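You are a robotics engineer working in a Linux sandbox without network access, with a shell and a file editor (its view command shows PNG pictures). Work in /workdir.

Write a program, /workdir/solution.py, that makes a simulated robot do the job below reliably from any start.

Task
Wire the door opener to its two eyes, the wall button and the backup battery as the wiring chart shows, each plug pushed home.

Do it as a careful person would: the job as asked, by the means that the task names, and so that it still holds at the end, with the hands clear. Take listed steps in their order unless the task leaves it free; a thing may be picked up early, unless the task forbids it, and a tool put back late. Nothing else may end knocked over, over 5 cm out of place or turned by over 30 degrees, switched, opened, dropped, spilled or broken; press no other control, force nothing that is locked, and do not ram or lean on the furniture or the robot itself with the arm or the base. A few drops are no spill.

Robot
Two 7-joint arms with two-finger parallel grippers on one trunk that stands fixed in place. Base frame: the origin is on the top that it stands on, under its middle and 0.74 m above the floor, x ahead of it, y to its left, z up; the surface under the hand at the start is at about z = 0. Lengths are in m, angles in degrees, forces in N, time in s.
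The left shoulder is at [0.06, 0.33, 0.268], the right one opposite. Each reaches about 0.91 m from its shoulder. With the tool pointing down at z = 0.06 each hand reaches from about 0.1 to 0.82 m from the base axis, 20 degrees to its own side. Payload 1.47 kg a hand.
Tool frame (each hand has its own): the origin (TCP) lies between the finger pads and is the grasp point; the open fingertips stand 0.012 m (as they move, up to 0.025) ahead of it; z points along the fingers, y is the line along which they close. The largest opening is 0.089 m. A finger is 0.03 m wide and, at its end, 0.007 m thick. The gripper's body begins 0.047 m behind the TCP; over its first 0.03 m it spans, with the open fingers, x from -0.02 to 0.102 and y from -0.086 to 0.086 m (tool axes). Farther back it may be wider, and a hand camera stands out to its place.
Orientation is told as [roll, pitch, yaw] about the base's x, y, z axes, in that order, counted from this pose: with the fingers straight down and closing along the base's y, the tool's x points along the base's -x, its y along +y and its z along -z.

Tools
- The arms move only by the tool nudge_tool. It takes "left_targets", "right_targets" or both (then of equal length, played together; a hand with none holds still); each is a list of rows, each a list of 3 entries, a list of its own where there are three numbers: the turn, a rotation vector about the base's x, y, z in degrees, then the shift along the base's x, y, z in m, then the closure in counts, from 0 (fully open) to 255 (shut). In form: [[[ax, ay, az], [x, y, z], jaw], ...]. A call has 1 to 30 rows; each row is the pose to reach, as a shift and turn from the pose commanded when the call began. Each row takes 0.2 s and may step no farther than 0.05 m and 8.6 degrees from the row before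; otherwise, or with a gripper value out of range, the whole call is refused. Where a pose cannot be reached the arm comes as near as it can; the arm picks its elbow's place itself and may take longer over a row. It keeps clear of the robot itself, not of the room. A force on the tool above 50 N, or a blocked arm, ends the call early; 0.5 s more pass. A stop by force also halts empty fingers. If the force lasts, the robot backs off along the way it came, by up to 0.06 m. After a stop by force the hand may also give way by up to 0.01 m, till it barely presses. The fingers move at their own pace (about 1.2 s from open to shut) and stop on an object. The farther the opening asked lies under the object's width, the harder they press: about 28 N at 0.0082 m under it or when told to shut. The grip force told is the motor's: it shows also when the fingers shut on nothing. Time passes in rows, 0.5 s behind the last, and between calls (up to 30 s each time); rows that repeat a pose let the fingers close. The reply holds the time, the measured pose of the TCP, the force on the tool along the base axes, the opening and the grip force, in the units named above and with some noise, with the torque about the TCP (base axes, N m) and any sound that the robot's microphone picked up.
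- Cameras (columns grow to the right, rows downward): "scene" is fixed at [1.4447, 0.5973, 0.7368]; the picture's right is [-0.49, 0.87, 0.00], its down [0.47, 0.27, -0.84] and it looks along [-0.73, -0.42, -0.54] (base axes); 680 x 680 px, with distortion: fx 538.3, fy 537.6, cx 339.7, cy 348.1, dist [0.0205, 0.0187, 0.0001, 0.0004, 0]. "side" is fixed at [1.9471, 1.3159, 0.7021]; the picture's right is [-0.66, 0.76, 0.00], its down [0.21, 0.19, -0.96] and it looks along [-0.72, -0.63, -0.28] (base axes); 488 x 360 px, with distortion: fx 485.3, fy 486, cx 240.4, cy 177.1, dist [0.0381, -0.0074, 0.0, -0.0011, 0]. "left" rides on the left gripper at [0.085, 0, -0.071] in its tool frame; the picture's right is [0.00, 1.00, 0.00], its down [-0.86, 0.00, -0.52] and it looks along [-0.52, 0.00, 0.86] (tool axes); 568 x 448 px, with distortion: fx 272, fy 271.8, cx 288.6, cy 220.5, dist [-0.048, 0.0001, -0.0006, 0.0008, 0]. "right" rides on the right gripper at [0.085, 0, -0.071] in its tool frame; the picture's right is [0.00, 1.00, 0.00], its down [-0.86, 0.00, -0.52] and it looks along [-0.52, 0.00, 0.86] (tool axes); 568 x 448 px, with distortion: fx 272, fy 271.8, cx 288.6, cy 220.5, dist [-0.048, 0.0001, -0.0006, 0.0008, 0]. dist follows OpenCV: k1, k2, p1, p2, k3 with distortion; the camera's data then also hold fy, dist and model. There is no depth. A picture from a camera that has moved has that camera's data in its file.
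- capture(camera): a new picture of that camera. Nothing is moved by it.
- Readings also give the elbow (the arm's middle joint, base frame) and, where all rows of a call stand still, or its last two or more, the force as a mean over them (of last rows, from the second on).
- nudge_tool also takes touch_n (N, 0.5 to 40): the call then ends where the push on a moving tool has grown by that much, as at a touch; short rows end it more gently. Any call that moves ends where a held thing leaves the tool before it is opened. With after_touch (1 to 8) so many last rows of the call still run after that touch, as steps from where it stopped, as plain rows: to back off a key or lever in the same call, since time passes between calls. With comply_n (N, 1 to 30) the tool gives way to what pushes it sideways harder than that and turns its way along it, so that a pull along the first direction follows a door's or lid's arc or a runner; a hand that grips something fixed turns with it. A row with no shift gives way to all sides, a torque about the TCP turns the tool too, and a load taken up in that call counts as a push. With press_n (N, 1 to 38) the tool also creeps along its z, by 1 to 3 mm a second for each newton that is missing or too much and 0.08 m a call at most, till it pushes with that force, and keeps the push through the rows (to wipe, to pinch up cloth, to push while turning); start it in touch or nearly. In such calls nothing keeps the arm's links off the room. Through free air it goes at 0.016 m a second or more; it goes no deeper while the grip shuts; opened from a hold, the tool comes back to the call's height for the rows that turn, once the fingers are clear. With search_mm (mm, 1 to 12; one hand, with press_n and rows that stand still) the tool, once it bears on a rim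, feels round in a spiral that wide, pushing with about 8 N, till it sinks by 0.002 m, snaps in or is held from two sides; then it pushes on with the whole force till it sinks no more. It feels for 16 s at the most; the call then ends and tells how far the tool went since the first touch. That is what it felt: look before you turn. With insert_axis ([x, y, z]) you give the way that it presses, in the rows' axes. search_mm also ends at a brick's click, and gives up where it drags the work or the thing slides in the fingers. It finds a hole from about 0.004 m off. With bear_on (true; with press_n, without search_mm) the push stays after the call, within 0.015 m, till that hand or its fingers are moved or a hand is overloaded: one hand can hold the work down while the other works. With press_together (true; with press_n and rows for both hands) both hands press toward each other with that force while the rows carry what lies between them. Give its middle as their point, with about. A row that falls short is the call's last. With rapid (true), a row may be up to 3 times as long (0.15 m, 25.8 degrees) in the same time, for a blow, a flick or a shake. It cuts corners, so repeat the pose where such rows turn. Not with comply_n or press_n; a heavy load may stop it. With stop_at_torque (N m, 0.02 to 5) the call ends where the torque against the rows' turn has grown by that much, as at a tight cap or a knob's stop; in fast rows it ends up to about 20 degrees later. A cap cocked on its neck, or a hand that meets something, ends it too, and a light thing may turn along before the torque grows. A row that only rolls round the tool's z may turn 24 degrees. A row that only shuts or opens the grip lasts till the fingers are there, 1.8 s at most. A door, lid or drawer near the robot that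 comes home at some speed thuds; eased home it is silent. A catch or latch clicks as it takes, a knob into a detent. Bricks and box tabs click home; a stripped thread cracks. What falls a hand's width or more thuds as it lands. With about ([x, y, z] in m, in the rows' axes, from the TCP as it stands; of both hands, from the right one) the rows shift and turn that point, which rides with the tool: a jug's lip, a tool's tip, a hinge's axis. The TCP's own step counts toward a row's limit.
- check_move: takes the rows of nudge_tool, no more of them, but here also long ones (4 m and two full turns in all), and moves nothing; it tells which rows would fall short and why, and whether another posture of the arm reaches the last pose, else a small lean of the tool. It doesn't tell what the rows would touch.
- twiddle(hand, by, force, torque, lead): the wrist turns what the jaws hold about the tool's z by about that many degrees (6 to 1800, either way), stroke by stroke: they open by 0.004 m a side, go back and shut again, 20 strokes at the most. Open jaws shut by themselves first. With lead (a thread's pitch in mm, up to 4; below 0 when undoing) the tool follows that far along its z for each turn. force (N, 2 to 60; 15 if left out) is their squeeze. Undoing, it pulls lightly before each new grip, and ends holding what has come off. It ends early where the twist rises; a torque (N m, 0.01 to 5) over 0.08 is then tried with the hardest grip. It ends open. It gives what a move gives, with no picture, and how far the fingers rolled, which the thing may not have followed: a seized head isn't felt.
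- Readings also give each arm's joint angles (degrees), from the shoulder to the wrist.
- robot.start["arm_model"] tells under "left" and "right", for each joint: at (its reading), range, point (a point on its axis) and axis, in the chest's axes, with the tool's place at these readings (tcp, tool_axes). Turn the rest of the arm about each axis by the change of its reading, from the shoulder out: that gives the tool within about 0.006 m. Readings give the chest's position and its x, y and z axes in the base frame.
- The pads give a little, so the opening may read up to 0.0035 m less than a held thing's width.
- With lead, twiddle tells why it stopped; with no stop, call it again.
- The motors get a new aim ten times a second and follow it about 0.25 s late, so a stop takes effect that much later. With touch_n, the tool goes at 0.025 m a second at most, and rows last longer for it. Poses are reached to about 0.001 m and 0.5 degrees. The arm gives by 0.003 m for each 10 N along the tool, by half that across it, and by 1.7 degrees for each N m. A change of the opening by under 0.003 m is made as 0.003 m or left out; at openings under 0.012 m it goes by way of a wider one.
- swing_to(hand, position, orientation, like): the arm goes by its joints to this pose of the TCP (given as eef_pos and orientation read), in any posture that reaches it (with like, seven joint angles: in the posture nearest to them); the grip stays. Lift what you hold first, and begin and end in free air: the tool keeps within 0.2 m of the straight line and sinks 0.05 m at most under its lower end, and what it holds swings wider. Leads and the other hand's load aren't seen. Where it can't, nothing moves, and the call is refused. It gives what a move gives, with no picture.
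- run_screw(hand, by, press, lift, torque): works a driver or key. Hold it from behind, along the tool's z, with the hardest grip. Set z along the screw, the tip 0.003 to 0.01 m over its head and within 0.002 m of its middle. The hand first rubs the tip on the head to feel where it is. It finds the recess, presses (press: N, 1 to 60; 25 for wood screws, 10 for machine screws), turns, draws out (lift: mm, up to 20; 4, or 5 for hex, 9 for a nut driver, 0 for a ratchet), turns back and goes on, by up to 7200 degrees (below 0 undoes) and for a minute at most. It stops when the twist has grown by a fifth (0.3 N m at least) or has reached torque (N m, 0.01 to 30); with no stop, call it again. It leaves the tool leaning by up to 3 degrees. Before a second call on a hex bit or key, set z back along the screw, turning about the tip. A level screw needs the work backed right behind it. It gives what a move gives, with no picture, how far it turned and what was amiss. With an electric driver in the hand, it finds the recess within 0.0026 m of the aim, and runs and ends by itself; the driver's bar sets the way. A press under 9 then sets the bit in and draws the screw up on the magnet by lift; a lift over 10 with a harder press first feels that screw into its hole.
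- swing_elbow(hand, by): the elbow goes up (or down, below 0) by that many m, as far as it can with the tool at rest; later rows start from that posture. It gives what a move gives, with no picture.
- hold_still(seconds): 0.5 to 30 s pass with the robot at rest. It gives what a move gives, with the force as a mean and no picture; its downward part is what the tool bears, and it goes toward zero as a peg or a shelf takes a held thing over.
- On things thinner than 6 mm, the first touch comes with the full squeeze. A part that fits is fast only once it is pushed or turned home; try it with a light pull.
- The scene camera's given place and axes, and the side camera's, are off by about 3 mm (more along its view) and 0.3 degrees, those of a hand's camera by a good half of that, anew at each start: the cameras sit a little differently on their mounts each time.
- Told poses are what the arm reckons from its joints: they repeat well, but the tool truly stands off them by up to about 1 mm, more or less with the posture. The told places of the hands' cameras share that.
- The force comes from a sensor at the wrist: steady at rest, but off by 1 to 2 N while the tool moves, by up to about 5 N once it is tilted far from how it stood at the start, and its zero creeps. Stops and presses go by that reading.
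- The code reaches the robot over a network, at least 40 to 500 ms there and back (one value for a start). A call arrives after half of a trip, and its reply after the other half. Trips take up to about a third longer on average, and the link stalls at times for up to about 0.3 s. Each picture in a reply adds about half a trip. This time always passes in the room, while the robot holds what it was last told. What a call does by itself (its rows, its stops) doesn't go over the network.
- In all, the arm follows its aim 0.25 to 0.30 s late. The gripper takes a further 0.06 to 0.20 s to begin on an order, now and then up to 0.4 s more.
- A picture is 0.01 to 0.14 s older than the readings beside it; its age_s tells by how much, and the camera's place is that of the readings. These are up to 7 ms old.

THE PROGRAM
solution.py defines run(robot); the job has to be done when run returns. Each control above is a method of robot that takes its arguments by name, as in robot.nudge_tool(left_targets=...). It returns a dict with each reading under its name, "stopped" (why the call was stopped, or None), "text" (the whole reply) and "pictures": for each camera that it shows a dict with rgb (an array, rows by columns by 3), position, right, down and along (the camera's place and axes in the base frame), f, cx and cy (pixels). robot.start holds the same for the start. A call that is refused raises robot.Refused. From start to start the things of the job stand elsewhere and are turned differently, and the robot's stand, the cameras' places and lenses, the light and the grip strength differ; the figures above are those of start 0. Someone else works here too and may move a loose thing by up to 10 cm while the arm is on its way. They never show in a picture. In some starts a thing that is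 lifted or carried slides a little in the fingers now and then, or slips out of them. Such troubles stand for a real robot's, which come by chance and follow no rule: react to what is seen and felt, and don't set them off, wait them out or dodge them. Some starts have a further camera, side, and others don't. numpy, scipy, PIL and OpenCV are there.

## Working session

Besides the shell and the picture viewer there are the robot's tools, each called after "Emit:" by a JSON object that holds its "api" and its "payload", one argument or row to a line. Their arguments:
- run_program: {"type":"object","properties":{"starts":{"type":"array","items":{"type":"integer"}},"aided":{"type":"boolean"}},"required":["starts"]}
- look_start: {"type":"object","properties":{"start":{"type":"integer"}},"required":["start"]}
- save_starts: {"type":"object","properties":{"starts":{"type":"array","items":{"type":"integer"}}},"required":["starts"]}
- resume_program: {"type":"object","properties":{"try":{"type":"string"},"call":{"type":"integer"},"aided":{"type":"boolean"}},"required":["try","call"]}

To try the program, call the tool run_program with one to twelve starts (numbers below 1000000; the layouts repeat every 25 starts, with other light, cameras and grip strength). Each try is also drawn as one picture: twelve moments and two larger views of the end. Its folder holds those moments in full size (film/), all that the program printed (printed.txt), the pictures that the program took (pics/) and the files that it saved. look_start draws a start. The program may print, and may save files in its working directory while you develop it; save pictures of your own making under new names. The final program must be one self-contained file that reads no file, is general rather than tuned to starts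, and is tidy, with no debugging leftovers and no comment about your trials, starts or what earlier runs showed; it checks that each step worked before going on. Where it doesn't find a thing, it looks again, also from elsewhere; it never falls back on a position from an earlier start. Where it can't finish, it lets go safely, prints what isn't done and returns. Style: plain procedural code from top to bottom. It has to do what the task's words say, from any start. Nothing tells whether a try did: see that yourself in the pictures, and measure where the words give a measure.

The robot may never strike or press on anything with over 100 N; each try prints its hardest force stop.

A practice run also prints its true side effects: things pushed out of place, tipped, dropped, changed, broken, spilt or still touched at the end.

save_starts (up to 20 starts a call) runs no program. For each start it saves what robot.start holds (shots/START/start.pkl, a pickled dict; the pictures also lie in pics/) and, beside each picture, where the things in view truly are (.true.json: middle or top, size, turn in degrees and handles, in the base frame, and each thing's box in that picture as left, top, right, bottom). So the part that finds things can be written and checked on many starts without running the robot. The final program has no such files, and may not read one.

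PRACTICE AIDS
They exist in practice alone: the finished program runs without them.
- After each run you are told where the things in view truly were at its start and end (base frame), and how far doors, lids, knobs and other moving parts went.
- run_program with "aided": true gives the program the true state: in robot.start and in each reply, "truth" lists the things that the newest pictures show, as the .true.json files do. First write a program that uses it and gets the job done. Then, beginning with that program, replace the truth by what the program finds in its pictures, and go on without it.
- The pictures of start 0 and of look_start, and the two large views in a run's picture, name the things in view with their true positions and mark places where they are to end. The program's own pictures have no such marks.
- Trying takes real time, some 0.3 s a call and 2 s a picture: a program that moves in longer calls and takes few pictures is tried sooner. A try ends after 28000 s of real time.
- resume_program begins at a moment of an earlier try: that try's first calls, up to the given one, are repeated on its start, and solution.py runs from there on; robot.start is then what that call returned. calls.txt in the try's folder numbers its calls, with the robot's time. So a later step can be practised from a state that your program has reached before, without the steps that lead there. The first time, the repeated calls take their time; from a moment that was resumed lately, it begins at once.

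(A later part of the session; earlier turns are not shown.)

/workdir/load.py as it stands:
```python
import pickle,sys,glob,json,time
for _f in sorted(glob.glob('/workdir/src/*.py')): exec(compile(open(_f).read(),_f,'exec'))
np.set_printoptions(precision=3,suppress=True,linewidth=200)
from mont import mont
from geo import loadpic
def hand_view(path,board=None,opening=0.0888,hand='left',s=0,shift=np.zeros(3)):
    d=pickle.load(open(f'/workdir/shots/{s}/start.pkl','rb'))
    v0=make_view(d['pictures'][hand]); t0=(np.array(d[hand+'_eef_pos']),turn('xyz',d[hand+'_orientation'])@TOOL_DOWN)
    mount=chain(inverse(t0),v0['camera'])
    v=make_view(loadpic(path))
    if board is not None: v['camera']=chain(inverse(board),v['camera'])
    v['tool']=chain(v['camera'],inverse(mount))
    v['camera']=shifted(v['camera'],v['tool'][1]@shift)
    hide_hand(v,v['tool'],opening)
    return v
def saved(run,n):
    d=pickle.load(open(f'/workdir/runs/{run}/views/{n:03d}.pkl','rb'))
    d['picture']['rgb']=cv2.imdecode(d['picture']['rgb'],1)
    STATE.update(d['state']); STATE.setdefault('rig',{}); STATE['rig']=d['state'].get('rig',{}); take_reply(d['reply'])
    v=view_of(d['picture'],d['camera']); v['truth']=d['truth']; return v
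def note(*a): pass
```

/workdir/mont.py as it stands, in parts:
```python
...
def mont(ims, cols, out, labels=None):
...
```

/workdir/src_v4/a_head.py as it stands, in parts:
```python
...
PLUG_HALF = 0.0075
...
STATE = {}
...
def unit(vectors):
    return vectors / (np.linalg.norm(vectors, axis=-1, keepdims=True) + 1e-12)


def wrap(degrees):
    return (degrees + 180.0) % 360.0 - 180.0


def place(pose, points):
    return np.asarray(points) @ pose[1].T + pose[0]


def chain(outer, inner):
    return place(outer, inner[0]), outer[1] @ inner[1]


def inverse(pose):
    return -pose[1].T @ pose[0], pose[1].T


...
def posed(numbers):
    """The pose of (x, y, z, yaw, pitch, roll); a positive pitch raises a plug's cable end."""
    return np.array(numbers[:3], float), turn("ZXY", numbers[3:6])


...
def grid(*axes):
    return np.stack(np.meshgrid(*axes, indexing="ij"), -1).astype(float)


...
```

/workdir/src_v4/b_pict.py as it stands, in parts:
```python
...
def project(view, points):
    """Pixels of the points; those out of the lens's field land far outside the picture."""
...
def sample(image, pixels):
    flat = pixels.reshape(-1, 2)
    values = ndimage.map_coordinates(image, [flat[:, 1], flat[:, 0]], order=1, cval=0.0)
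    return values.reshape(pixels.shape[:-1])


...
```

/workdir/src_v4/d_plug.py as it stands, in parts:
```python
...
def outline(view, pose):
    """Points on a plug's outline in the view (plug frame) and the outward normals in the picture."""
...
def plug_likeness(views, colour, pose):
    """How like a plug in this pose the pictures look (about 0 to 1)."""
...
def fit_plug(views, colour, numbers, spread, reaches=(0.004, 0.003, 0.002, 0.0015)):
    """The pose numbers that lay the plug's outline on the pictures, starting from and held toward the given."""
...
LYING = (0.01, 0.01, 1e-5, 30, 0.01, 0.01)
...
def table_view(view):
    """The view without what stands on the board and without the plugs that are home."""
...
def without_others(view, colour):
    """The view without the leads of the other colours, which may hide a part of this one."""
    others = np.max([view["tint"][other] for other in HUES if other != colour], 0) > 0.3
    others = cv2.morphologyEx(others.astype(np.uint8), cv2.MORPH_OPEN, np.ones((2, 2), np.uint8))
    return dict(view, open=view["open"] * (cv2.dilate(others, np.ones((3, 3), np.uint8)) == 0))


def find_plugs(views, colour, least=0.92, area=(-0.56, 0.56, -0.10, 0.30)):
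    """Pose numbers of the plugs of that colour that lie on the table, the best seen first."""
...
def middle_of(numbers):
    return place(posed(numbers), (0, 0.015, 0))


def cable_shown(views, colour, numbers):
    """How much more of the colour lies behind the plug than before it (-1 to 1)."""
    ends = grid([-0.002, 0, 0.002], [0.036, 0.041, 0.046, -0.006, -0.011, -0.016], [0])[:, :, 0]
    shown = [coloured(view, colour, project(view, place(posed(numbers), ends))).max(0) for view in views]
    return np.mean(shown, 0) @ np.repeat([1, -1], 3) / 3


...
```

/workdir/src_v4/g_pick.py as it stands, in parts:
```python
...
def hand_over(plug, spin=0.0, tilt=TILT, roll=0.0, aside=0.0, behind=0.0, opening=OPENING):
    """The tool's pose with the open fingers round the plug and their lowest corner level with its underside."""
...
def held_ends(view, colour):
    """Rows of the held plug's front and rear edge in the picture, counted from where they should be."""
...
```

```bash
cd /workdir && grep -n "# view\|# study\|# plugs" runs/022_start98721/log.txt | cut -c1-120 | sed -n '60,130p'; cat show.py
```

```text
248:   # view 47 left
272:   # view 48 left
275:   # view 49 left
277:   # view 50 left
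278:   # plugs green [-0.2991, 0.0499, 0.0075, -45.1957, 0.0, 0.0]
280:   # view 51 left
282:   # view 52 left
284:   # view 53 left
285:   # study green [-0.2978, 0.0502, 0.0075, -45.1605, 0.0001, -0.0] [-0.2973, 0.0507, 0.0082, -45.1255, 0.1939, -0.47
288:   # view 54 left
296:   # view 55 left
315:   # view 56 left
318:   # view 57 left
320:   # view 58 left
321:   # plugs orange [0.2333, 0.05, 0.0075, 27.8774, 0.0, -0.0001] [0.3468, 0.0775, 0.0075, 22.6535, 0.0, 0.0]
323:   # view 59 left
325:   # view 60 left
327:   # view 61 left
328:   # study orange [0.238, 0.0416, 0.0075, 31.3334, 0.0, -0.0] [0.2378, 0.0398, 0.0065, 27.8571, 6.6638, -8.0613] Fal
331:   # view 62 left
334:   # view 63 left
336:   # view 64 left
338:   # view 65 left
339:   # plugs orange [0.2335, 0.0502, 0.0075, 27.9896, 0.0, -0.0]
341:   # view 66 left
343:   # view 67 left
345:   # view 68 left
346:   # study orange [0.2408, 0.0399, 0.0075, 35.2353, 0.0, -0.0] [0.2402, 0.0404, 0.0076, 34.3707, 6.0973, -2.223] Fal
349:   # view 69 left
357:   # view 70 left
368:   # view 71 left
370:   # view 72 left
371:   # plugs orange [0.0175, 0.0651, 0.0075, -20.631, 0.0001, -0.0] [0.3236, 0.0814, 0.0075, 60.1627, 0.0, -0.0]
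373:   # view 73 left
375:   # view 74 left
377:   # view 75 left
378:   # study orange [0.3209, 0.0819, 0.0075, 54.67, -0.0, -0.0001] [0.3212, 0.082, 0.008, 55.6387, -3.1635, -5.5491] T
381:   # view 76 left
389:   # view 77 left
400:   # view 78 left
404:   # view 79 left
410:   # view 80 left
414:   # view 81 left
416:   # view 82 left
418:   # view 83 left
419:   # plugs orange [0.0219, 0.0627, 0.0075, -20.3348, 0.0002, 0.0001]
421:   # view 84 left
423:   # view 85 left
425:   # view 86 left
426:   # study orange [0.0231, 0.0638, 0.0075, -18.8672, 0.0001, -0.0] [0.0235, 0.0651, 0.0096, -18.8178, -1.1011, 0.050
429:   # view 87 left
437:   # view 88 left
457:   # view 89 left
460:   # view 90 left
462:   # view 91 left
464:   # view 92 left
465:   # plugs orange [0.1159, 0.1694, 0.0075, 84.2253, -0.0, 0.0]
467:   # view 93 left
469:   # view 94 left
471:   # view 95 left
473:   # view 96 left
475:   # view 97 left
476:   # plugs orange [0.271, 0.064, 0.0075, 48.1079, 0.0, -0.0]
478:   # view 98 left
480:   # view 99 left
482:   # view 100 left
483:   # study orange [0.2763, 0.059, 0.0075, 49.7856, 0.0001, 0.0] [0.2762, 0.059, 0.0106, 50.1209, -3.2602, 1.0365] Tr
486:   # view 101 left
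494:   # view 102 left
505:   # view 103 left
507:   # view 104 left
# show.py run [n ...] : saved views (default: the surveys)
exec(open('load.py').read())
import re
run=sys.argv[1]; ns=[int(a) for a in sys.argv[2:] if a.isdigit()]
if not ns:
    last=None
    for l in open(f'runs/{run}/log.txt'):
        m=re.match(r'\s+# view (\d+)',l)
        if m: last=int(m.group(1))
        if l.startswith('   # plugs'): ns.append(last)
    ns.append(last)
ims=[saved(run,n)['rgb'][:(448 if 'full' in sys.argv else 300),:,::-1] for n in ns]
mont(ims,3,'v/a.png',ns)
```

```bash
cd /workdir && python show.py 022_start98721 57 58 59 60 61 62 98 100 101 full
```

```text
(no output)
```

View /workdir/v/a.png

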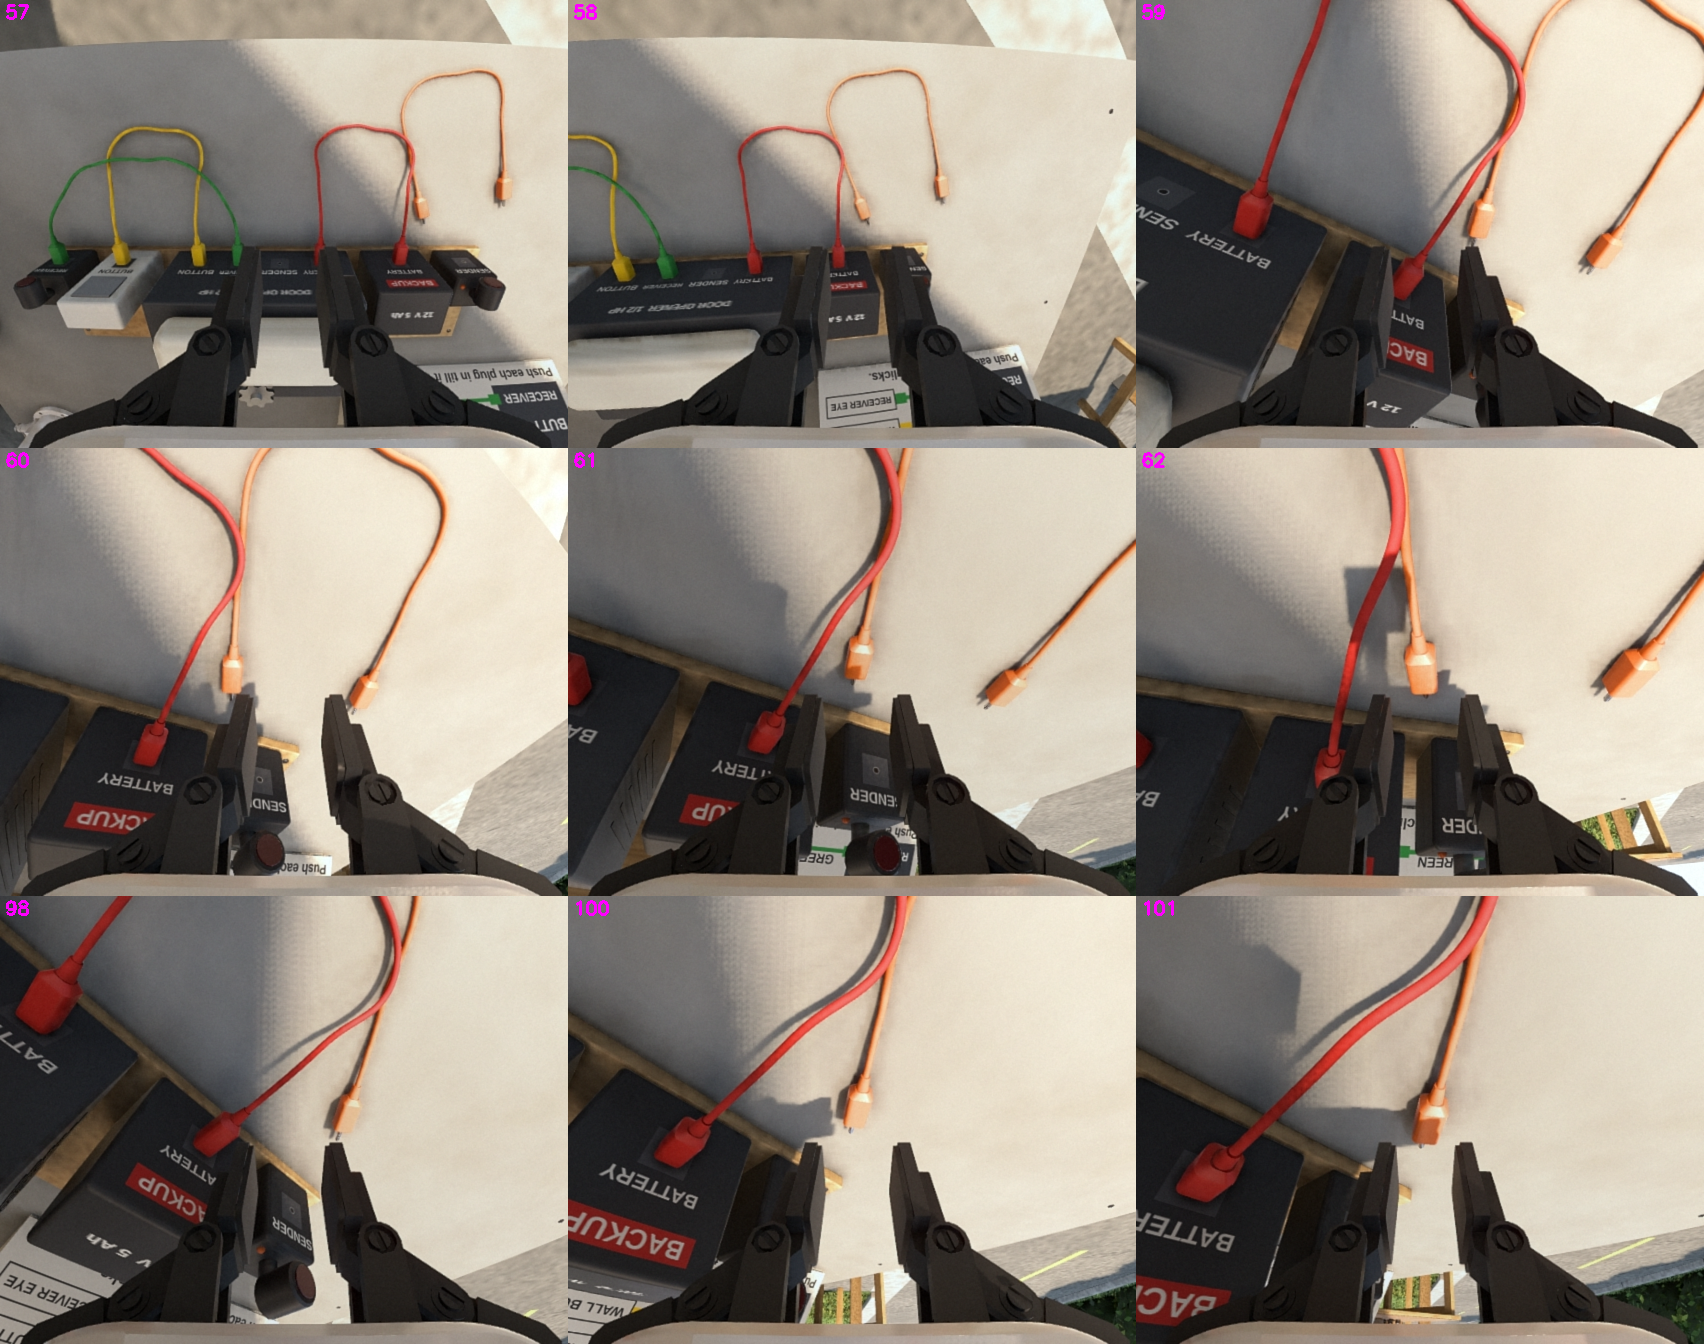

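```bash
cd /workdir && cat load.py; cat mont.py; ls t*.py x1.py | head -40; sed -n 1,40p t20.py
```

```text
import pickle,sys,glob,json,time
for _f in sorted(glob.glob('/workdir/src/*.py')): exec(compile(open(_f).read(),_f,'exec'))
np.set_printoptions(precision=3,suppress=True,linewidth=200)
from mont import mont
from geo import loadpic
def hand_view(path,board=None,opening=0.0888,hand='left',s=0,shift=np.zeros(3)):
    d=pickle.load(open(f'/workdir/shots/{s}/start.pkl','rb'))
    v0=make_view(d['pictures'][hand]); t0=(np.array(d[hand+'_eef_pos']),turn('xyz',d[hand+'_orientation'])@TOOL_DOWN)
    mount=chain(inverse(t0),v0['camera'])
    v=make_view(loadpic(path))
    if board is not None: v['camera']=chain(inverse(board),v['camera'])
    v['tool']=chain(v['camera'],inverse(mount))
    v['camera']=shifted(v['camera'],v['tool'][1]@shift)
    hide_hand(v,v['tool'],opening)
    return v
def saved(run,n):
    d=pickle.load(open(f'/workdir/runs/{run}/views/{n:03d}.pkl','rb'))
    d['picture']['rgb']=cv2.imdecode(d['picture']['rgb'],1)
    STATE.update(d['state']); STATE.setdefault('rig',{}); STATE['rig']=d['state'].get('rig',{}); take_reply(d['reply'])
    v=view_of(d['picture'],d['camera']); v['truth']=d['truth']; return v
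def note(*a): pass
import sys, cv2, numpy as np
def mont(ims, cols, out, labels=None):
    h=max(i.shape[0] for i in ims); w=max(i.shape[1] for i in ims)
    rows=(len(ims)+cols-1)//cols
    M=np.zeros((rows*h,cols*w,3),np.uint8)
    for k,i in enumerate(ims):
        if i.ndim==2: i=cv2.cvtColor(i,cv2.COLOR_GRAY2BGR)
        M[k//cols*h:k//cols*h+i.shape[0],k%cols*w:k%cols*w+i.shape[1]]=i
        if labels is not None: cv2.putText(M,str(labels[k]),(k%cols*w+5,k//cols*h+18),0,0.6,(255,0,255),2)
    cv2.imwrite(out,M)
t1.py
t10.py
t11.py
t12.py
t13.py
t14.py
t15.py
t16.py
t17.py
t18.py
t2.py
t20.py
t3.py
t4.py
t5.py
t6.py
t7.py
t8.py
t9.py
tt.py
x1.py
exec(open('load.py').read())
ims=[]
for n in (19,22,23):
    v=saved('021_start7',n)
    print([(t['name'],(place(inverse(STATE['board']),t['centre'])*1e3).round(1),t['yaw'],t['tilt']) for t in v['truth'] if t['name']=='orange plug'])
    fits=[fit_plug([v],'orange',[*(socket_point('sender eye')+(0,out,0)),0,0,roll],IN_SOCKET) for out in (0,.005,.01) for roll in (-25,0,25)]
    print(np.array([[f[0]*1e3,f[1]*1e3,f[5],plug_likeness([v],'orange',posed(f))] for f in fits]).T)
    im=cv2.resize(v['rgb'][:,:,::-1],None,fx=6,fy=6,interpolation=cv2.INTER_CUBIC)
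    pose=posed([0.28,0,0.05,0,0,0])
    for p in project(v,place(pose,outline(v,pose)[0])): cv2.circle(im,tuple(int(a) for a in p*6+2.5),2,(255,255,0),-1)
    c=(project(v,socket_point('sender eye')+(0,.015,0))*6).astype(int)
    ims.append(im[c[1]-250:c[1]+250,c[0]-250:c[0]+250].copy())
mont(ims,3,'v/a.png',[19,22,23])
```

```bash
cd /workdir && cat > t21.py <<'E'
exec(open('load.py').read())
ims=[];lab=[]
for ns,num in (((59,60,61,62),[0.2335,0.0502,0.0075,28,0,0]),((98,99,100,101),[0.271,0.064,0.0075,48.1,0,0])):
    vs=[saved('022_start98721',n) for n in ns]
    fit=fit_plug(vs[:3],'orange',num,LYING); print(fit, plug_likeness(vs[:3],'orange',posed(fit)), plug_likeness(vs[:3],'orange',posed(num)))
    for kind in ('rgb','tint'):
      for v,n in zip(vs,ns):
        src=v['rgb'][:,:,::-1] if kind=='rgb' else cv2.cvtColor(np.clip(v['tint']['orange']*350,0,255).astype(np.uint8),cv2.COLOR_GRAY2BGR)
        im=cv2.resize(src,None,fx=4,fy=4,interpolation=cv2.INTER_CUBIC)
        for pose,col in ((posed(num),(255,255,0)),(posed(fit),(255,0,255))):
            for p in project(v,place(pose,outline(v,pose)[0])): cv2.circle(im,tuple(int(a) for a in p*4+1.5),2,col,-1)
        c=(project(v,middle_of(num))*4).astype(int)
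        ims.append(im[c[1]-200:c[1]+160,c[0]-180:c[0]+180].copy());lab.append(n)
mont(ims,4,'v/a.png',lab)
E
python t21.py
```

```text
[ 0.231  0.051  0.008 20.431 -0.    -0.   ] 0.80936056 0.732181
[ 0.269  0.064  0.008 40.098  0.    -0.   ] 0.7620974 0.7448061
```

View /workdir/v/a.png

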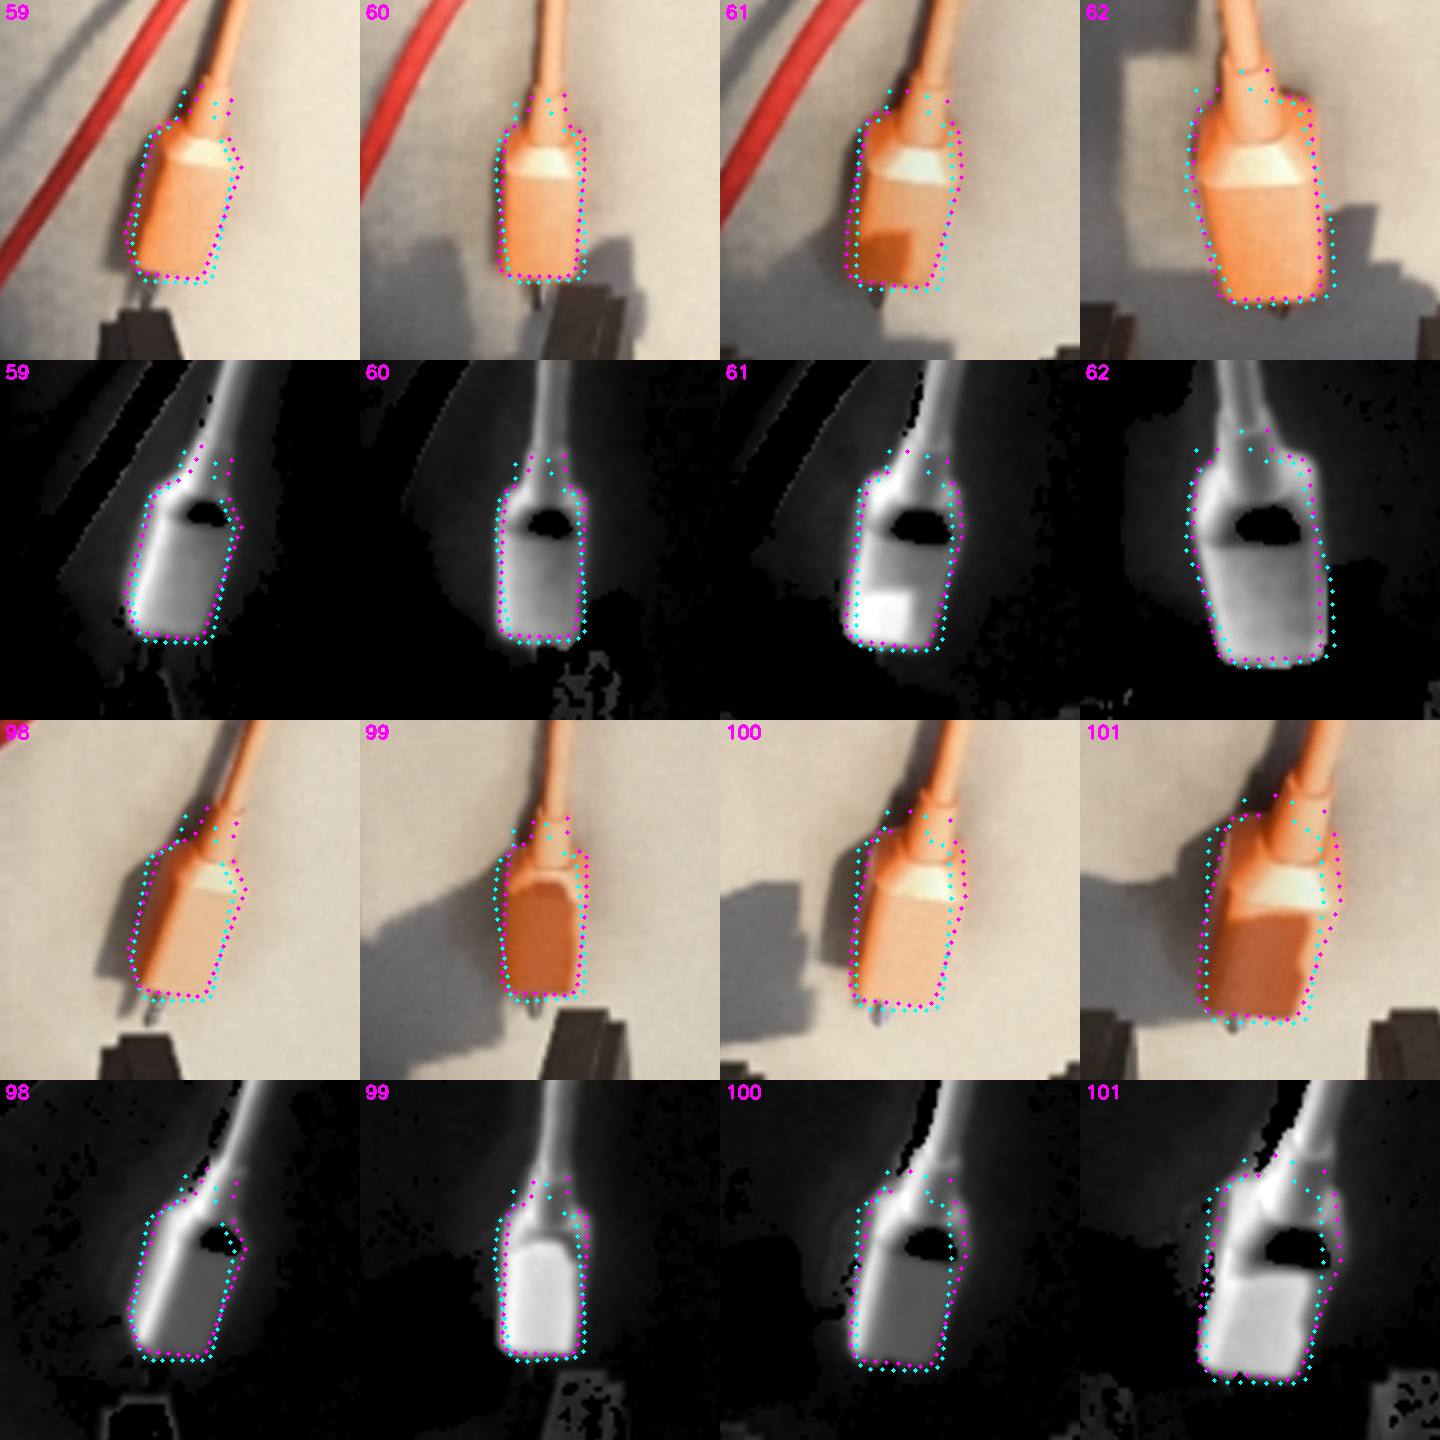

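```bash
cd /workdir && for r in 31412 640116 710023; do echo == $r; grep -n "# view\|# study\|# plugs\|# held\|# again\|# spot\|# grasp\|# touch" runs/022_start$r/log.txt | awk '{a[NR]=$0} /# held/{h=NR} /# spot/{ if (h==NR-1) for(i=NR-11;i<=NR;i++) print a[i]}' | cut -c1-170; done; ls runs | cut -c1-3 | sort | uniq -c | tr '\n' ' '; nproc
```

```text
== 31412
278:   # plugs orange [0.3502, 0.0739, 0.0075, -3.899, 0.0, -0.0] [0.2208, 0.0846, 0.0075, -4.3923, 0.0, 0.0]
280:   # view 53 left
282:   # view 54 left
284:   # view 55 left
285:   # study orange [0.2212, 0.0842, 0.0075, -4.3831, 0.0, -0.0] [0.2211, 0.0849, 0.0085, -4.4908, -0.6538, -0.1737] True
286:   # grasp 1208 (np.float64(4.9), 'direct', [0.0, 19.0, 8.0, 0.003, 0.0, 0.027], 26, 0)
288:   # view 56 left
289:   # again [-0.0001, 0.1352] -0.2889 1.0
292:   # touch 0.2347
296:   # view 57 left
297:   # held 1.8774 0.4804 0.0156 None
298:   # spot [0.024, 0.05, 0.0075, 0.0, 0.0, 0.0] [0.05]
== 640116
283:   # plugs orange [0.256, 0.0442, 0.0075, 35.7304, 0.0, -0.0] [0.3618, 0.1197, 0.0075, 35.5103, -0.0, -0.0]
285:   # view 53 left
287:   # view 54 left
289:   # view 55 left
290:   # study orange [0.2552, 0.0441, 0.0075, 35.2087, 0.0, -0.0] [0.2551, 0.0443, 0.0079, 35.2935, -0.3884, -0.1465] True
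291:   # grasp 347 (np.float64(2.0), 'direct', [-12.0, 26.0, 0.0, 0.0, 0.0, 0.031], 0, 0)
293:   # view 56 left
294:   # again [0.0664, -0.0607] -0.8445 1.0
297:   # touch 0.004
301:   # view 57 left
302:   # held 1.3959 -8.2813 0.0151 None
303:   # spot [0.024, 0.05, 0.0075, 0.0, 0.0, 0.0] [0.0495]
365:   # plugs orange [0.3247, 0.1169, 0.0075, 68.0195, 0.0, -0.0]
367:   # view 68 left
369:   # view 69 left
371:   # view 70 left
372:   # study orange [0.3237, 0.1164, 0.0075, 68.0583, -0.0001, 0.0001] [0.3241, 0.1161, 0.0071, 68.2107, -0.4541, 1.459] True
373:   # grasp 0 (np.float64(1.0), 'direct', [0.0, 26.0, 0.0, 0.0, 0.0, 0.025], 0, 0)
375:   # view 71 left
376:   # again [-0.5528, -0.1222] 0.2669 1.0
379:   # touch 0.104
383:   # view 72 left
384:   # held 1.0146 -4.8201 0.0151 None
385:   # spot [0.272, 0.058, 0.0075, 45.0, 0.0, 0.0] [0.0547]
== 710023
365:   # plugs orange [0.3262, 0.1043, 0.0075, 66.0247, 0.0, -0.0]
367:   # view 67 left
369:   # view 68 left
371:   # view 69 left
372:   # study orange [0.3255, 0.1035, 0.0075, 65.8756, 0.0, 0.0] [0.3251, 0.1037, 0.0081, 65.96, -0.8898, 0.2258] True
373:   # grasp 0 (np.float64(2.0), 'direct', [0.0, 26.0, 0.0, 0.0, 0.0, 0.025], 0, 0)
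375:   # view 70 left
376:   # again [0.5121, -0.3555] 0.1528 1.0
379:   # touch 1.504
383:   # view 71 left
384:   # held 3.5468 -2.5686 0.0148 None
385:   # spot [0.264, 0.066, 0.0075, 45.0, 0.0, 0.0] [0.0467]
      1 003       1 004       1 005       4 006       2 007       3 008       1 009       1 010       1 011       1 012       1 013       6 014       8 015       8 016      12 017       6 018       6 019       1 020       1 021      12 022 2
```

```bash
cd /workdir && cat > t22.py <<'E'
exec(open('load.py').read())
ims=[];lab=[]
L=[('640116',57,(-12,26,0,0,0,.031)),('640116',72,(0,26,0,0,0,.025)),('710023',71,(0,26,0,0,0,.025)),('98721',77,(12,26,0,0,0,.031)),('98721',88,(0,19,0,0,0,.025)),('98721',102,(0,19,0,0,0,.025))]
for kind in ('rgb','tint'):
  for r,n,form in L:
    v=saved('022_start'+r,n)
    plug=posed([0,0,PLUG_HALF,0,0,0]); tool=hand_over(plug,*form)
    grip=chain(inverse(tool),plug)
    lengthwise = unit(grip[1][:, 1] * (1, 0, 1)); across = np.array([0.0, np.sign(grip[1][1, 0]), 0.0]); middle = place(grip, (0, 0.015, 0)) * (1, 0, 1)
    grip=(middle - 0.015 * lengthwise, np.stack([across, lengthwise, np.cross(across, lengthwise)], 1))
    fr=chain(v['tool'],grip); w=dict(v,camera=chain(inverse(fr),v['camera']))
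    if kind=='rgb': print(r,n,held_ends(w,'orange'))
    src=v['rgb'][:,:,::-1] if kind=='rgb' else cv2.cvtColor(np.clip(v['tint']['orange']*350,0,255).astype(np.uint8),cv2.COLOR_GRAY2BGR)
    im=cv2.resize(src,None,fx=3,fy=3,interpolation=cv2.INTER_CUBIC)
    for p in project(w,outline(w,posed(np.zeros(6)))[0]): cv2.circle(im,tuple(int(a) for a in p*3+1),1,(255,255,0),-1)
    ends = grid([-0.0045, -0.0035, 0.0035, 0.0045], [0], [0])[:, 0, 0]
    for p in project(w,np.vstack([ends + (0, 0.0, 0.0068),ends * 1.35 + (0, 0.026, -0.0070)])): cv2.circle(im,tuple(int(a) for a in p*3+1),2,(255,0,255),-1)
    c=(project(w,(0,.015,0))*3).astype(int)
    ims.append(im[c[1]-220:c[1]+180,c[0]-140:c[0]+140].copy());lab.append(n)
mont(ims,6,'v/a.png',lab)
E
python t22.py
```

```text
640116 57 [-0.408 -2.491]
640116 72 [-0.665 -2.468]
710023 71 [-1.651 -3.954]
98721 77 [-1.638 -3.076]
98721 88 [ 0.055 -1.381]
98721 102 [-9.512    nan]
```

View /workdir/v/a.png

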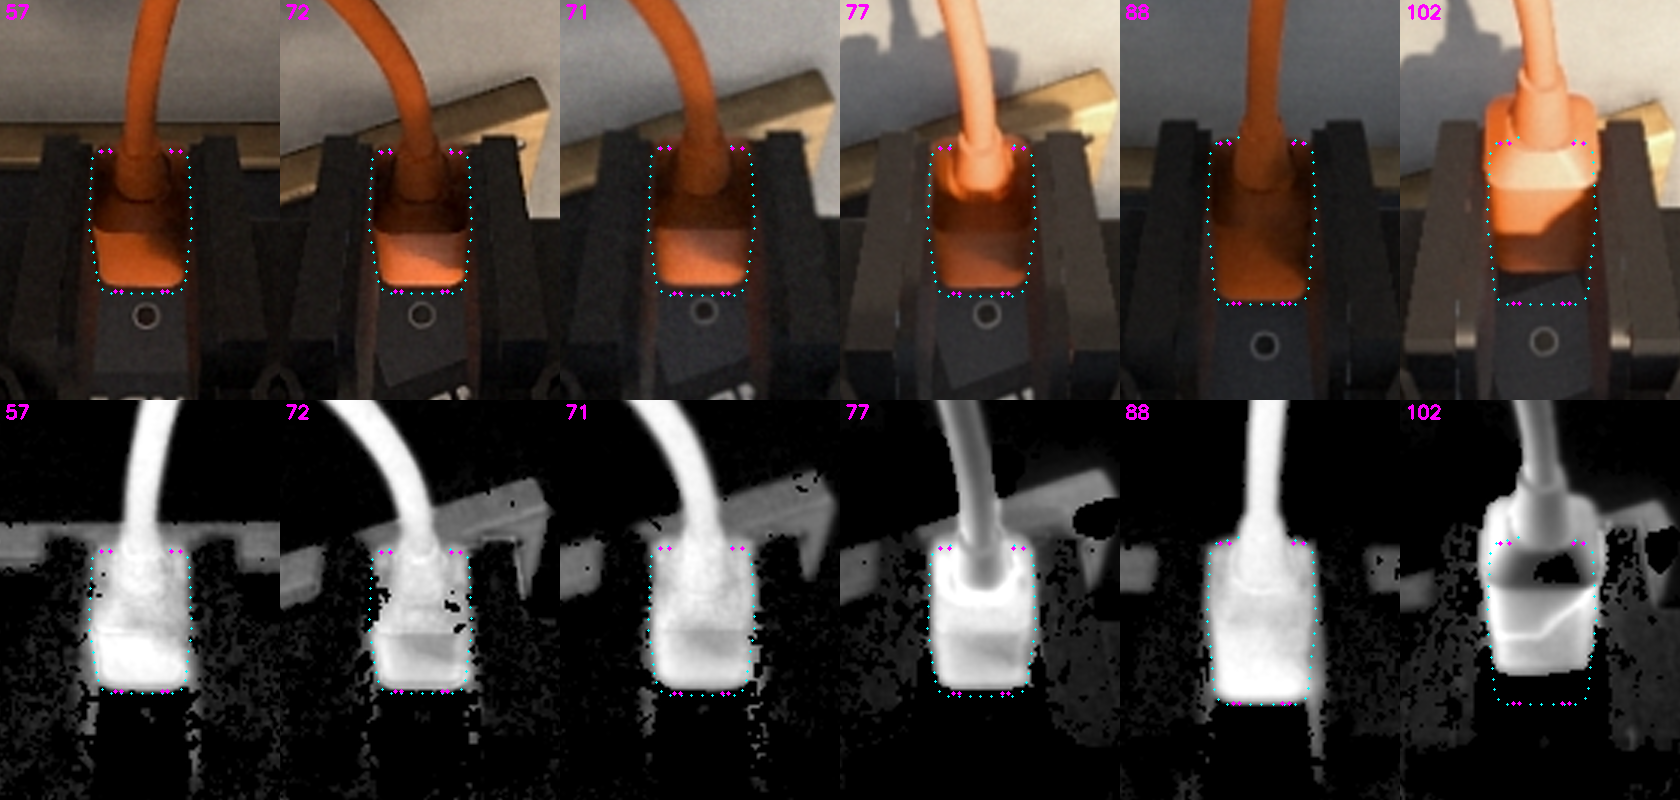

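```bash
cd /workdir && grep -n "def find_plugs" -A32 src/d_plug.py; grep -n "def held_ends" -A18 src/g_pick.py; grep -n "def make_view" -A26 src/b_pict.py; grep -n '"study"\|"held"' src/*.py | cut -c1-260
```

```text
108:def find_plugs(views, colour, least=0.92, area=(-0.56, 0.56, -0.10, 0.30)):
109-    """Pose numbers of the plugs of that colour that lie on the table, the best seen first."""
110-    whole = [table_view(view) for view in views]
111-    views = [without_others(view, colour) for view in whole]
112-    xs, ys = np.arange(area[0], area[1], 0.0015), np.arange(area[2], area[3], 0.0015)
113-    total, seen = 0.0, 0.0
114-    for view in views:
115-        pixels = project(view, grid(xs, ys, [PLUG_HALF])[:, :, 0])
116-        weight = sample(view["open"], pixels)
117-        total, seen = total + weight * coloured(view, colour, pixels), seen + weight
118-    solid = sum(part * ndimage.gaussian_filter(total, width) / np.maximum(ndimage.gaussian_filter(seen, width), 0.5)
119-                for part, width in ((1.0, 3.3), (-0.5, 12)))
120-    peaks = np.argwhere((solid == ndimage.maximum_filter(solid, 9)) & (solid > 0.36))
121-    plugs = []
122-    for i, j in peaks[np.argsort(-solid[tuple(peaks.T)])][:8]:
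123-        middle = np.array([xs[i], ys[j], PLUG_HALF])
124-        near = [view for view, full in zip(views, whole) if sample(full["open"], project(view, middle)) > 0.5]
125-        guesses = [[*(middle - turn("z", yaw) @ (0, 0.015, 0)), yaw, 0, 0] for yaw in range(-180, 180, 15)]
126-        likeness = np.array([plug_likeness(near, colour, posed(guess)) for guess in guesses])
127-        axis = int(np.argmax(likeness + np.roll(likeness, 12)))
128-        fits = [fit_plug(near, colour, guesses[k % 24], LYING) for k in (axis, axis + 12) if likeness.max() > 0.25]
129-        plugs += [(plug_likeness(near, colour, posed(fit)) + 0.3 * cable_shown(near, colour, fit), fit) for fit in fits]
130-    STATE["dbg"] = plugs  # DBG
131-    kept = []
132-    for likeness, numbers in sorted(plugs, key=lambda plug: -plug[0]):
133-        if likeness > least and all(np.linalg.norm(middle_of(numbers) - middle_of(other)) > 0.013 for other in kept):
134-            kept.append(numbers)
135-    return kept
136-
137-
138-def middle_of(numbers):
139-    return place(posed(numbers), (0, 0.015, 0))
140-
163:def held_ends(view, colour):
164-    """Rows of the held plug's front and rear edge in the picture, counted from where they should be."""
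165-    ends = grid([-0.0045, -0.0035, 0.0035, 0.0045], [0], [0])[:, 0, 0]
166-    rows = []
167-    for points, way in ((ends + (0, 0.0, 0.0068), 1), (ends * 1.35 + (0, 0.026, -0.0070), -1)):
168-        offsets, falls = find_edges(view["tint"][colour], project(view, points), np.tile([0.0, way], (4, 1)), 9)
169-        rows.append(way * np.median(offsets) if np.median(falls) > 0.012 else np.nan)
170-    return np.array(rows)
171-
172-
173-def sits_true(view, colour):
174-    """Whether the held plug sits where it should in the fingers."""
175-    front, rear = held_ends(view, colour)
176-    note("held", front, rear, reading("gripper_width"), truth_of(colour, chain(tool_pose(), STATE["grip"])))  # DBG
177-    return abs(front - 1) < 4 and not abs(front - rear - 1.5) > 4 and reading("gripper_width") < 0.0156
178-
179-
180-def loop_of(colour):
181-    """Points on the table over which the lead will hang once both its plugs are home."""
3:def make_view(picture):
4-    """A picture with its camera, white-balanced and split into brightness and the leads' colours."""
5-    rgb = picture["rgb"].astype(np.float32)
6-    some = rgb[::4, ::4].reshape(-1, 3)
7-    top = some.max(1)
8-    plain = some[(top > 60) & (top < 245) & (top - some.min(1) < 0.3 * top)]
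9-    if len(plain) > 200:
10-        rgb /= np.median(plain / plain.mean(1, keepdims=True), 0)
11-    hue, saturation, value = cv2.split(cv2.cvtColor(cv2.GaussianBlur(rgb, (0, 0), 0.6), cv2.COLOR_RGB2HSV))
12-    hue = (hue + 60) % 360 - 60
13-    glare = np.clip((picture["rgb"][..., 0].astype(np.float32) - 240) / 15, 0, 1)
14-    hue = np.where((hue > 0) & (hue < 80), hue * (1 - 0.14 * glare), hue)
15-    tint = saturation * value / (value + 25)
16-    axes = np.array([picture["right"], picture["down"], picture["along"]], float)
17-    view = {
18-        "camera": (np.array(picture["position"], float), Rotation.from_matrix(axes.T).as_matrix()),
19-        "focal": np.array([picture["f"], picture.get("fy", picture["f"])]),
20-        "centre": np.array([picture["cx"], picture["cy"]]),
21-        "dist": np.array(picture.get("dist", np.zeros(5)), float),
22-        "grey": rgb.mean(2),
23-        "cork": ((hue > 26) & (hue < 44) & (saturation > 0.22) & (saturation < 0.62)).astype(np.float32),
24-        "open": np.ones(hue.shape, np.float32),
25-        "tint": {colour: tint * ((hue > low) & (hue <= high)) for colour, (low, high) in HUES.items()},
26-    }
27-    view["rgb"] = picture["rgb"]  # DBG
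28-    return view
29-
src/g_pick.py:88:    note("study", colour, flat, tilted, lies_flat)  # DBG
src/g_pick.py:176:    note("held", front, rear, reading("gripper_width"), truth_of(colour, chain(tool_pose(), STATE["grip"])))  # DBG
```

```bash
cd /workdir && cat > t23.py <<'E'
# glare statistics: bevel colour and how often the table is blown out
exec(open('load.py').read())
for n in (59,60,61,62,98,100,101):
    v=saved('022_start98721',n)
    num=[0.231,0.051,0.0075,20.4,0,0] if n<90 else [0.269,0.064,0.0075,40.1,0,0]
    p=project(v,place(posed(num),[(0,0.028,0.006),(0,0.015,0.0075),(0.03,0.02,-0.0075)])).round().astype(int)
    print(n,[v['rgb'][b,a].tolist() for a,b in p],[round(float(v['tint']['orange'][b,a]),2) for a,b in p])
import os
for r in sorted(glob.glob('runs/017*')+glob.glob('runs/022*')):
    out=[]
    for f in sorted(glob.glob(r+'/views/*.pkl'))[3::6]:
        im=cv2.imdecode(pickle.load(open(f,'rb'))['picture']['rgb'],1)[:230]
        out.append((im[...,0]>240).mean())
    print(r[5:],np.round(np.max(out),3),np.round(np.mean(out),3),end=' | ')
E
python t23.py
```

```text
59 [[250, 245, 211], [247, 181, 127], [242, 230, 211]] [0.0, 0.37, 0.0]
60 [[241, 244, 216], [247, 184, 132], [230, 219, 198]] [0.0, 0.35, 0.0]
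61 [[227, 236, 220], [231, 160, 108], [214, 204, 185]] [0.0, 0.43, 0.0]
62 [[246, 234, 198], [243, 171, 118], [223, 209, 189]] [0.0, 0.4, 0.02]
98 [[230, 226, 193], [226, 187, 146], [219, 210, 191]] [0.0, 0.24, 0.0]
100 [[240, 237, 206], [241, 197, 156], [231, 217, 198]] [0.0, 0.24, 0.02]
101 [[231, 232, 202], [183, 95, 58], [217, 204, 185]] [0.0, 0.56, 0.02]
017_start100 0.024 0.012 | 017_start101 0.006 0.001 | 017_start102 0.012 0.006 | 017_start103 0.017 0.007 | 017_start104 0.028 0.017 | 017_start105 0.473 0.1 | 017_start106 0.064 0.015 | 017_start107 0.007 0.002 | 017_start108 0.015 0.002 | 017_start109 0.007 0.002 | 017_start110 0.025 0.007 | 017_start111 0.02 0.005 | 022_start123418 0.006 0.001 | 022_start200222 0.017 0.004 | 022_start31412 0.002 0.0 | 022_start4020 0.003 0.0 | 022_start52713 0.033 0.016 | 022_start555519 0.006 0.001 | 022_start640116 0.017 0.005 | 022_start710023 0.013 0.003 | 022_start77717 0.013 0.002 | 022_start80314 0.018 0.008 | 022_start98721 0.33 0.035 | 022_start9915 0.014 0.004 | 
```

```bash
cd /workdir && python - <<'E'
import re
p='src/d_plug.py'; s=open(p).read()
old='''        fits = [fit_plug(near, colour, guesses[k % 24], LYING) for k in (axis, axis + 12) if likeness.max() > 0.25]
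'''
new='''        starts = [[*place(posed(guesses[k % 24]), (0, back, 0)), *guesses[k % 24][3:]]
                  for k in (axis, axis + 12) for back in (0.0, 0.006)]
        fits = [fit_plug(near, colour, start, LYING) for start in starts if likeness.max() > 0.25]
'''
assert old in s; open(p,'w').write(s.replace(old,new))
E
cat > t24.py <<'E'
# replay the saved close-up studies with the present code; list those that differ from the log
exec(open('load.py').read())
import re
from multiprocessing import Pool
def cases(run):
    seen=[];out=[];lines=open(f'runs/{run}/log.txt').read().split('\n')
    for k,l in enumerate(lines):
        m=re.match(r'\s+# view (\d+)',l)
        if m: seen.append(int(m.group(1)))
        m=re.match(r'\s+# study (\w+) (\[.*?\]) (\[.*?\]) (\w+)',l)
        if m:
            nxt=[x.strip() for x in lines[k:k+16] if '# again' in x or '# held' in x]
            out.append((run,seen[-3:],m.group(1),np.array(eval(m.group(2))),np.array(eval(m.group(3))),nxt))
    return out
def one(c):
    run,ns,colour,flat0,tilt0,nxt=c
    views=[saved(run,n) for n in ns]; target=middle_of(flat0)
    area=(target[0]-.04,target[0]+.04,target[1]-.04,target[1]+.04)
    found=find_plugs(views,colour,.85,area) or find_plugs(views[2:],colour,.85,area)
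    if not found: return c,None,0,0
    flat=min(found,key=lambda o:np.linalg.norm(middle_of(o)-target))
    return c,flat,plug_likeness(views,colour,posed(flat0)),plug_likeness(views,colour,posed(flat))
if __name__=='__main__':
    C=[c for pre in sys.argv[1:] for r in sorted(glob.glob(f'runs/{pre}*')) for c in cases(r[5:])]
    D=[]
    for c,flat,l0,l1 in Pool(2).imap(one,C):
        if flat is None: print(c[:3],'NONE'); continue
        d=np.linalg.norm(middle_of(flat)-middle_of(c[3]))*1e3; dy=abs(wrap(flat[3]-c[3][3])); D.append((d,dy))
        if d>0.7 or dy>2.5: print(c[:3],round(d,1),round(dy,1),'like',round(l0,2),round(l1,2),(flat[:4]*(1e3,1e3,1e3,1)).round(1),c[5])
    print(len(D),np.percentile(D,[50,90,99],axis=0))
E
time OMP_NUM_THREADS=1 python t24.py 022 017
```

```text
('022_start98721', [5, 6, 7], 'orange') 0.9 0.8 like 0.95 0.96 [219.2  44.6   7.5  15.9] ['# again [-0.396, 0.2655] -1.0883 0.94400805']
('022_start98721', [59, 60, 61], 'orange') 3.4 4.1 like 0.56 0.59 [240.6  39.3   7.5  35.4] ['# again [-4.7744, 7.8917] -6.6954 0.8542191']
('022_start98721', [98, 99, 100], 'orange') 9.1 9.7 like 0.66 0.76 [268.7  64.2   7.5  40.1] ['# again [-1.0865, -0.8367] -2.8547 0.5354756', '# held -5.5739 nan 0.0152 None']
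('017_start105', [51, 52, 53], 'red') 1.2 0.3 like 0.7 0.7 [48.9 49.9  7.5  2.4] ['# again [-0.1559, 1.8086] -0.751 0.8']
249 [[0.043 0.001]
 [0.067 0.098]
 [1.082 1.215]]
real	0m21.499s
user	0m40.984s
sys	0m1.318s
```

```bash
cd /workdir && cat > t25.py <<'E'
exec(open('load.py').read())
for run,ns,col,num in (('022_start98721',(59,60,61),'orange',[0.2335,0.0502,0.0075,28,0,0]),('022_start98721',(66,67,68),'orange',[0.2335,0.0502,0.0075,28,0,0])):
    vs=[saved(run,n) for n in ns]; t=middle_of(num)
    f=find_plugs(vs,col,.85,(t[0]-.04,t[0]+.04,t[1]-.04,t[1]+.04))
    for l,n in STATE['dbg']: print(round(l,2),(n[:4]*(1e3,1e3,1e3,1)).round(1))
    print('one view');f=find_plugs(vs[2:],col,.85,(t[0]-.04,t[0]+.04,t[1]-.04,t[1]+.04))
    for l,n in STATE['dbg']: print(round(l,2),(n[:4]*(1e3,1e3,1e3,1)).round(1))
    w=[without_others(table_view(v),col) for v in vs]
    good=fit_plug(w,col,num,LYING); print('good',good*1e3,plug_likeness(w,col,posed(good)),cable_shown(w,col,good),[sample(x['open'],project(x,middle_of(good))) for x in w])
E
python t25.py
```

```text
0.46 [ 221.8   76.     7.5 -160.1]
0.48 [ 226.2   64.     7.5 -158.3]
0.86 [237.9  41.9   7.5  31.5]
1.05 [231.2  50.6   7.5  21.5]
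0.8 [ 211.8   86.9    7.5 -142.7]
0.45 [ 216.2   83.     7.5 -151. ]
0.52 [228.4  60.6   7.5  28.2]
0.13 [226.6  66.3   7.5  33.3]
one view
0.54 [ 222.    76.     7.5 -160.6]
0.42 [ 227.1   62.2    7.5 -159.1]
0.67 [236.5  38.    7.5  21.5]
1.02 [231.2  50.5   7.5  20.2]
0.78 [ 211.7   87.9    7.5 -143.8]
0.5 [ 216.8   83.1    7.5 -154.3]
0.56 [228.4  59.5   7.5  27.1]
0.12 [225.8  68.5   7.5  34.8]
good [  231.067    50.622     7.5   20431.11     -0.025    -0.067] 0.80936056 0.7773470878601074 [array(1., dtype=float32), array(1., dtype=float32), array(1., dtype=float32)]
0.31 [ 225.3   68.1    7.5 -158.8]
0.33 [ 226.2   63.1    7.5 -152.5]
0.9 [240.7  39.9   7.5  35.2]
1.04 [232.1  50.7   7.5  22.9]
0.83 [ 212.1   87.     7.5 -142.8]
0.51 [ 216.2   83.5    7.5 -150.7]
0.49 [228.4  61.8   7.5  28.4]
0.39 [227.   64.8   7.5  29.1]
one view
0.53 [ 222.4   76.3    7.5 -160.3]
0.43 [ 227.4   62.6    7.5 -158.8]
0.66 [237.4  37.3   7.5  21.8]
1.01 [231.8  50.7   7.5  20.9]
0.83 [ 210.4   90.3    7.5 -142.8]
0.58 [ 214.9   86.1    7.5 -151.8]
0.55 [228.6  60.2   7.5  27. ]
0.14 [226.   67.3   7.5  31.3]
good [  231.844    50.756     7.5   21349.104     0.       -0.   ] 0.8273795 0.6700869599978129 [array(1., dtype=float32), array(1., dtype=float32), array(1., dtype=float32)]
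```

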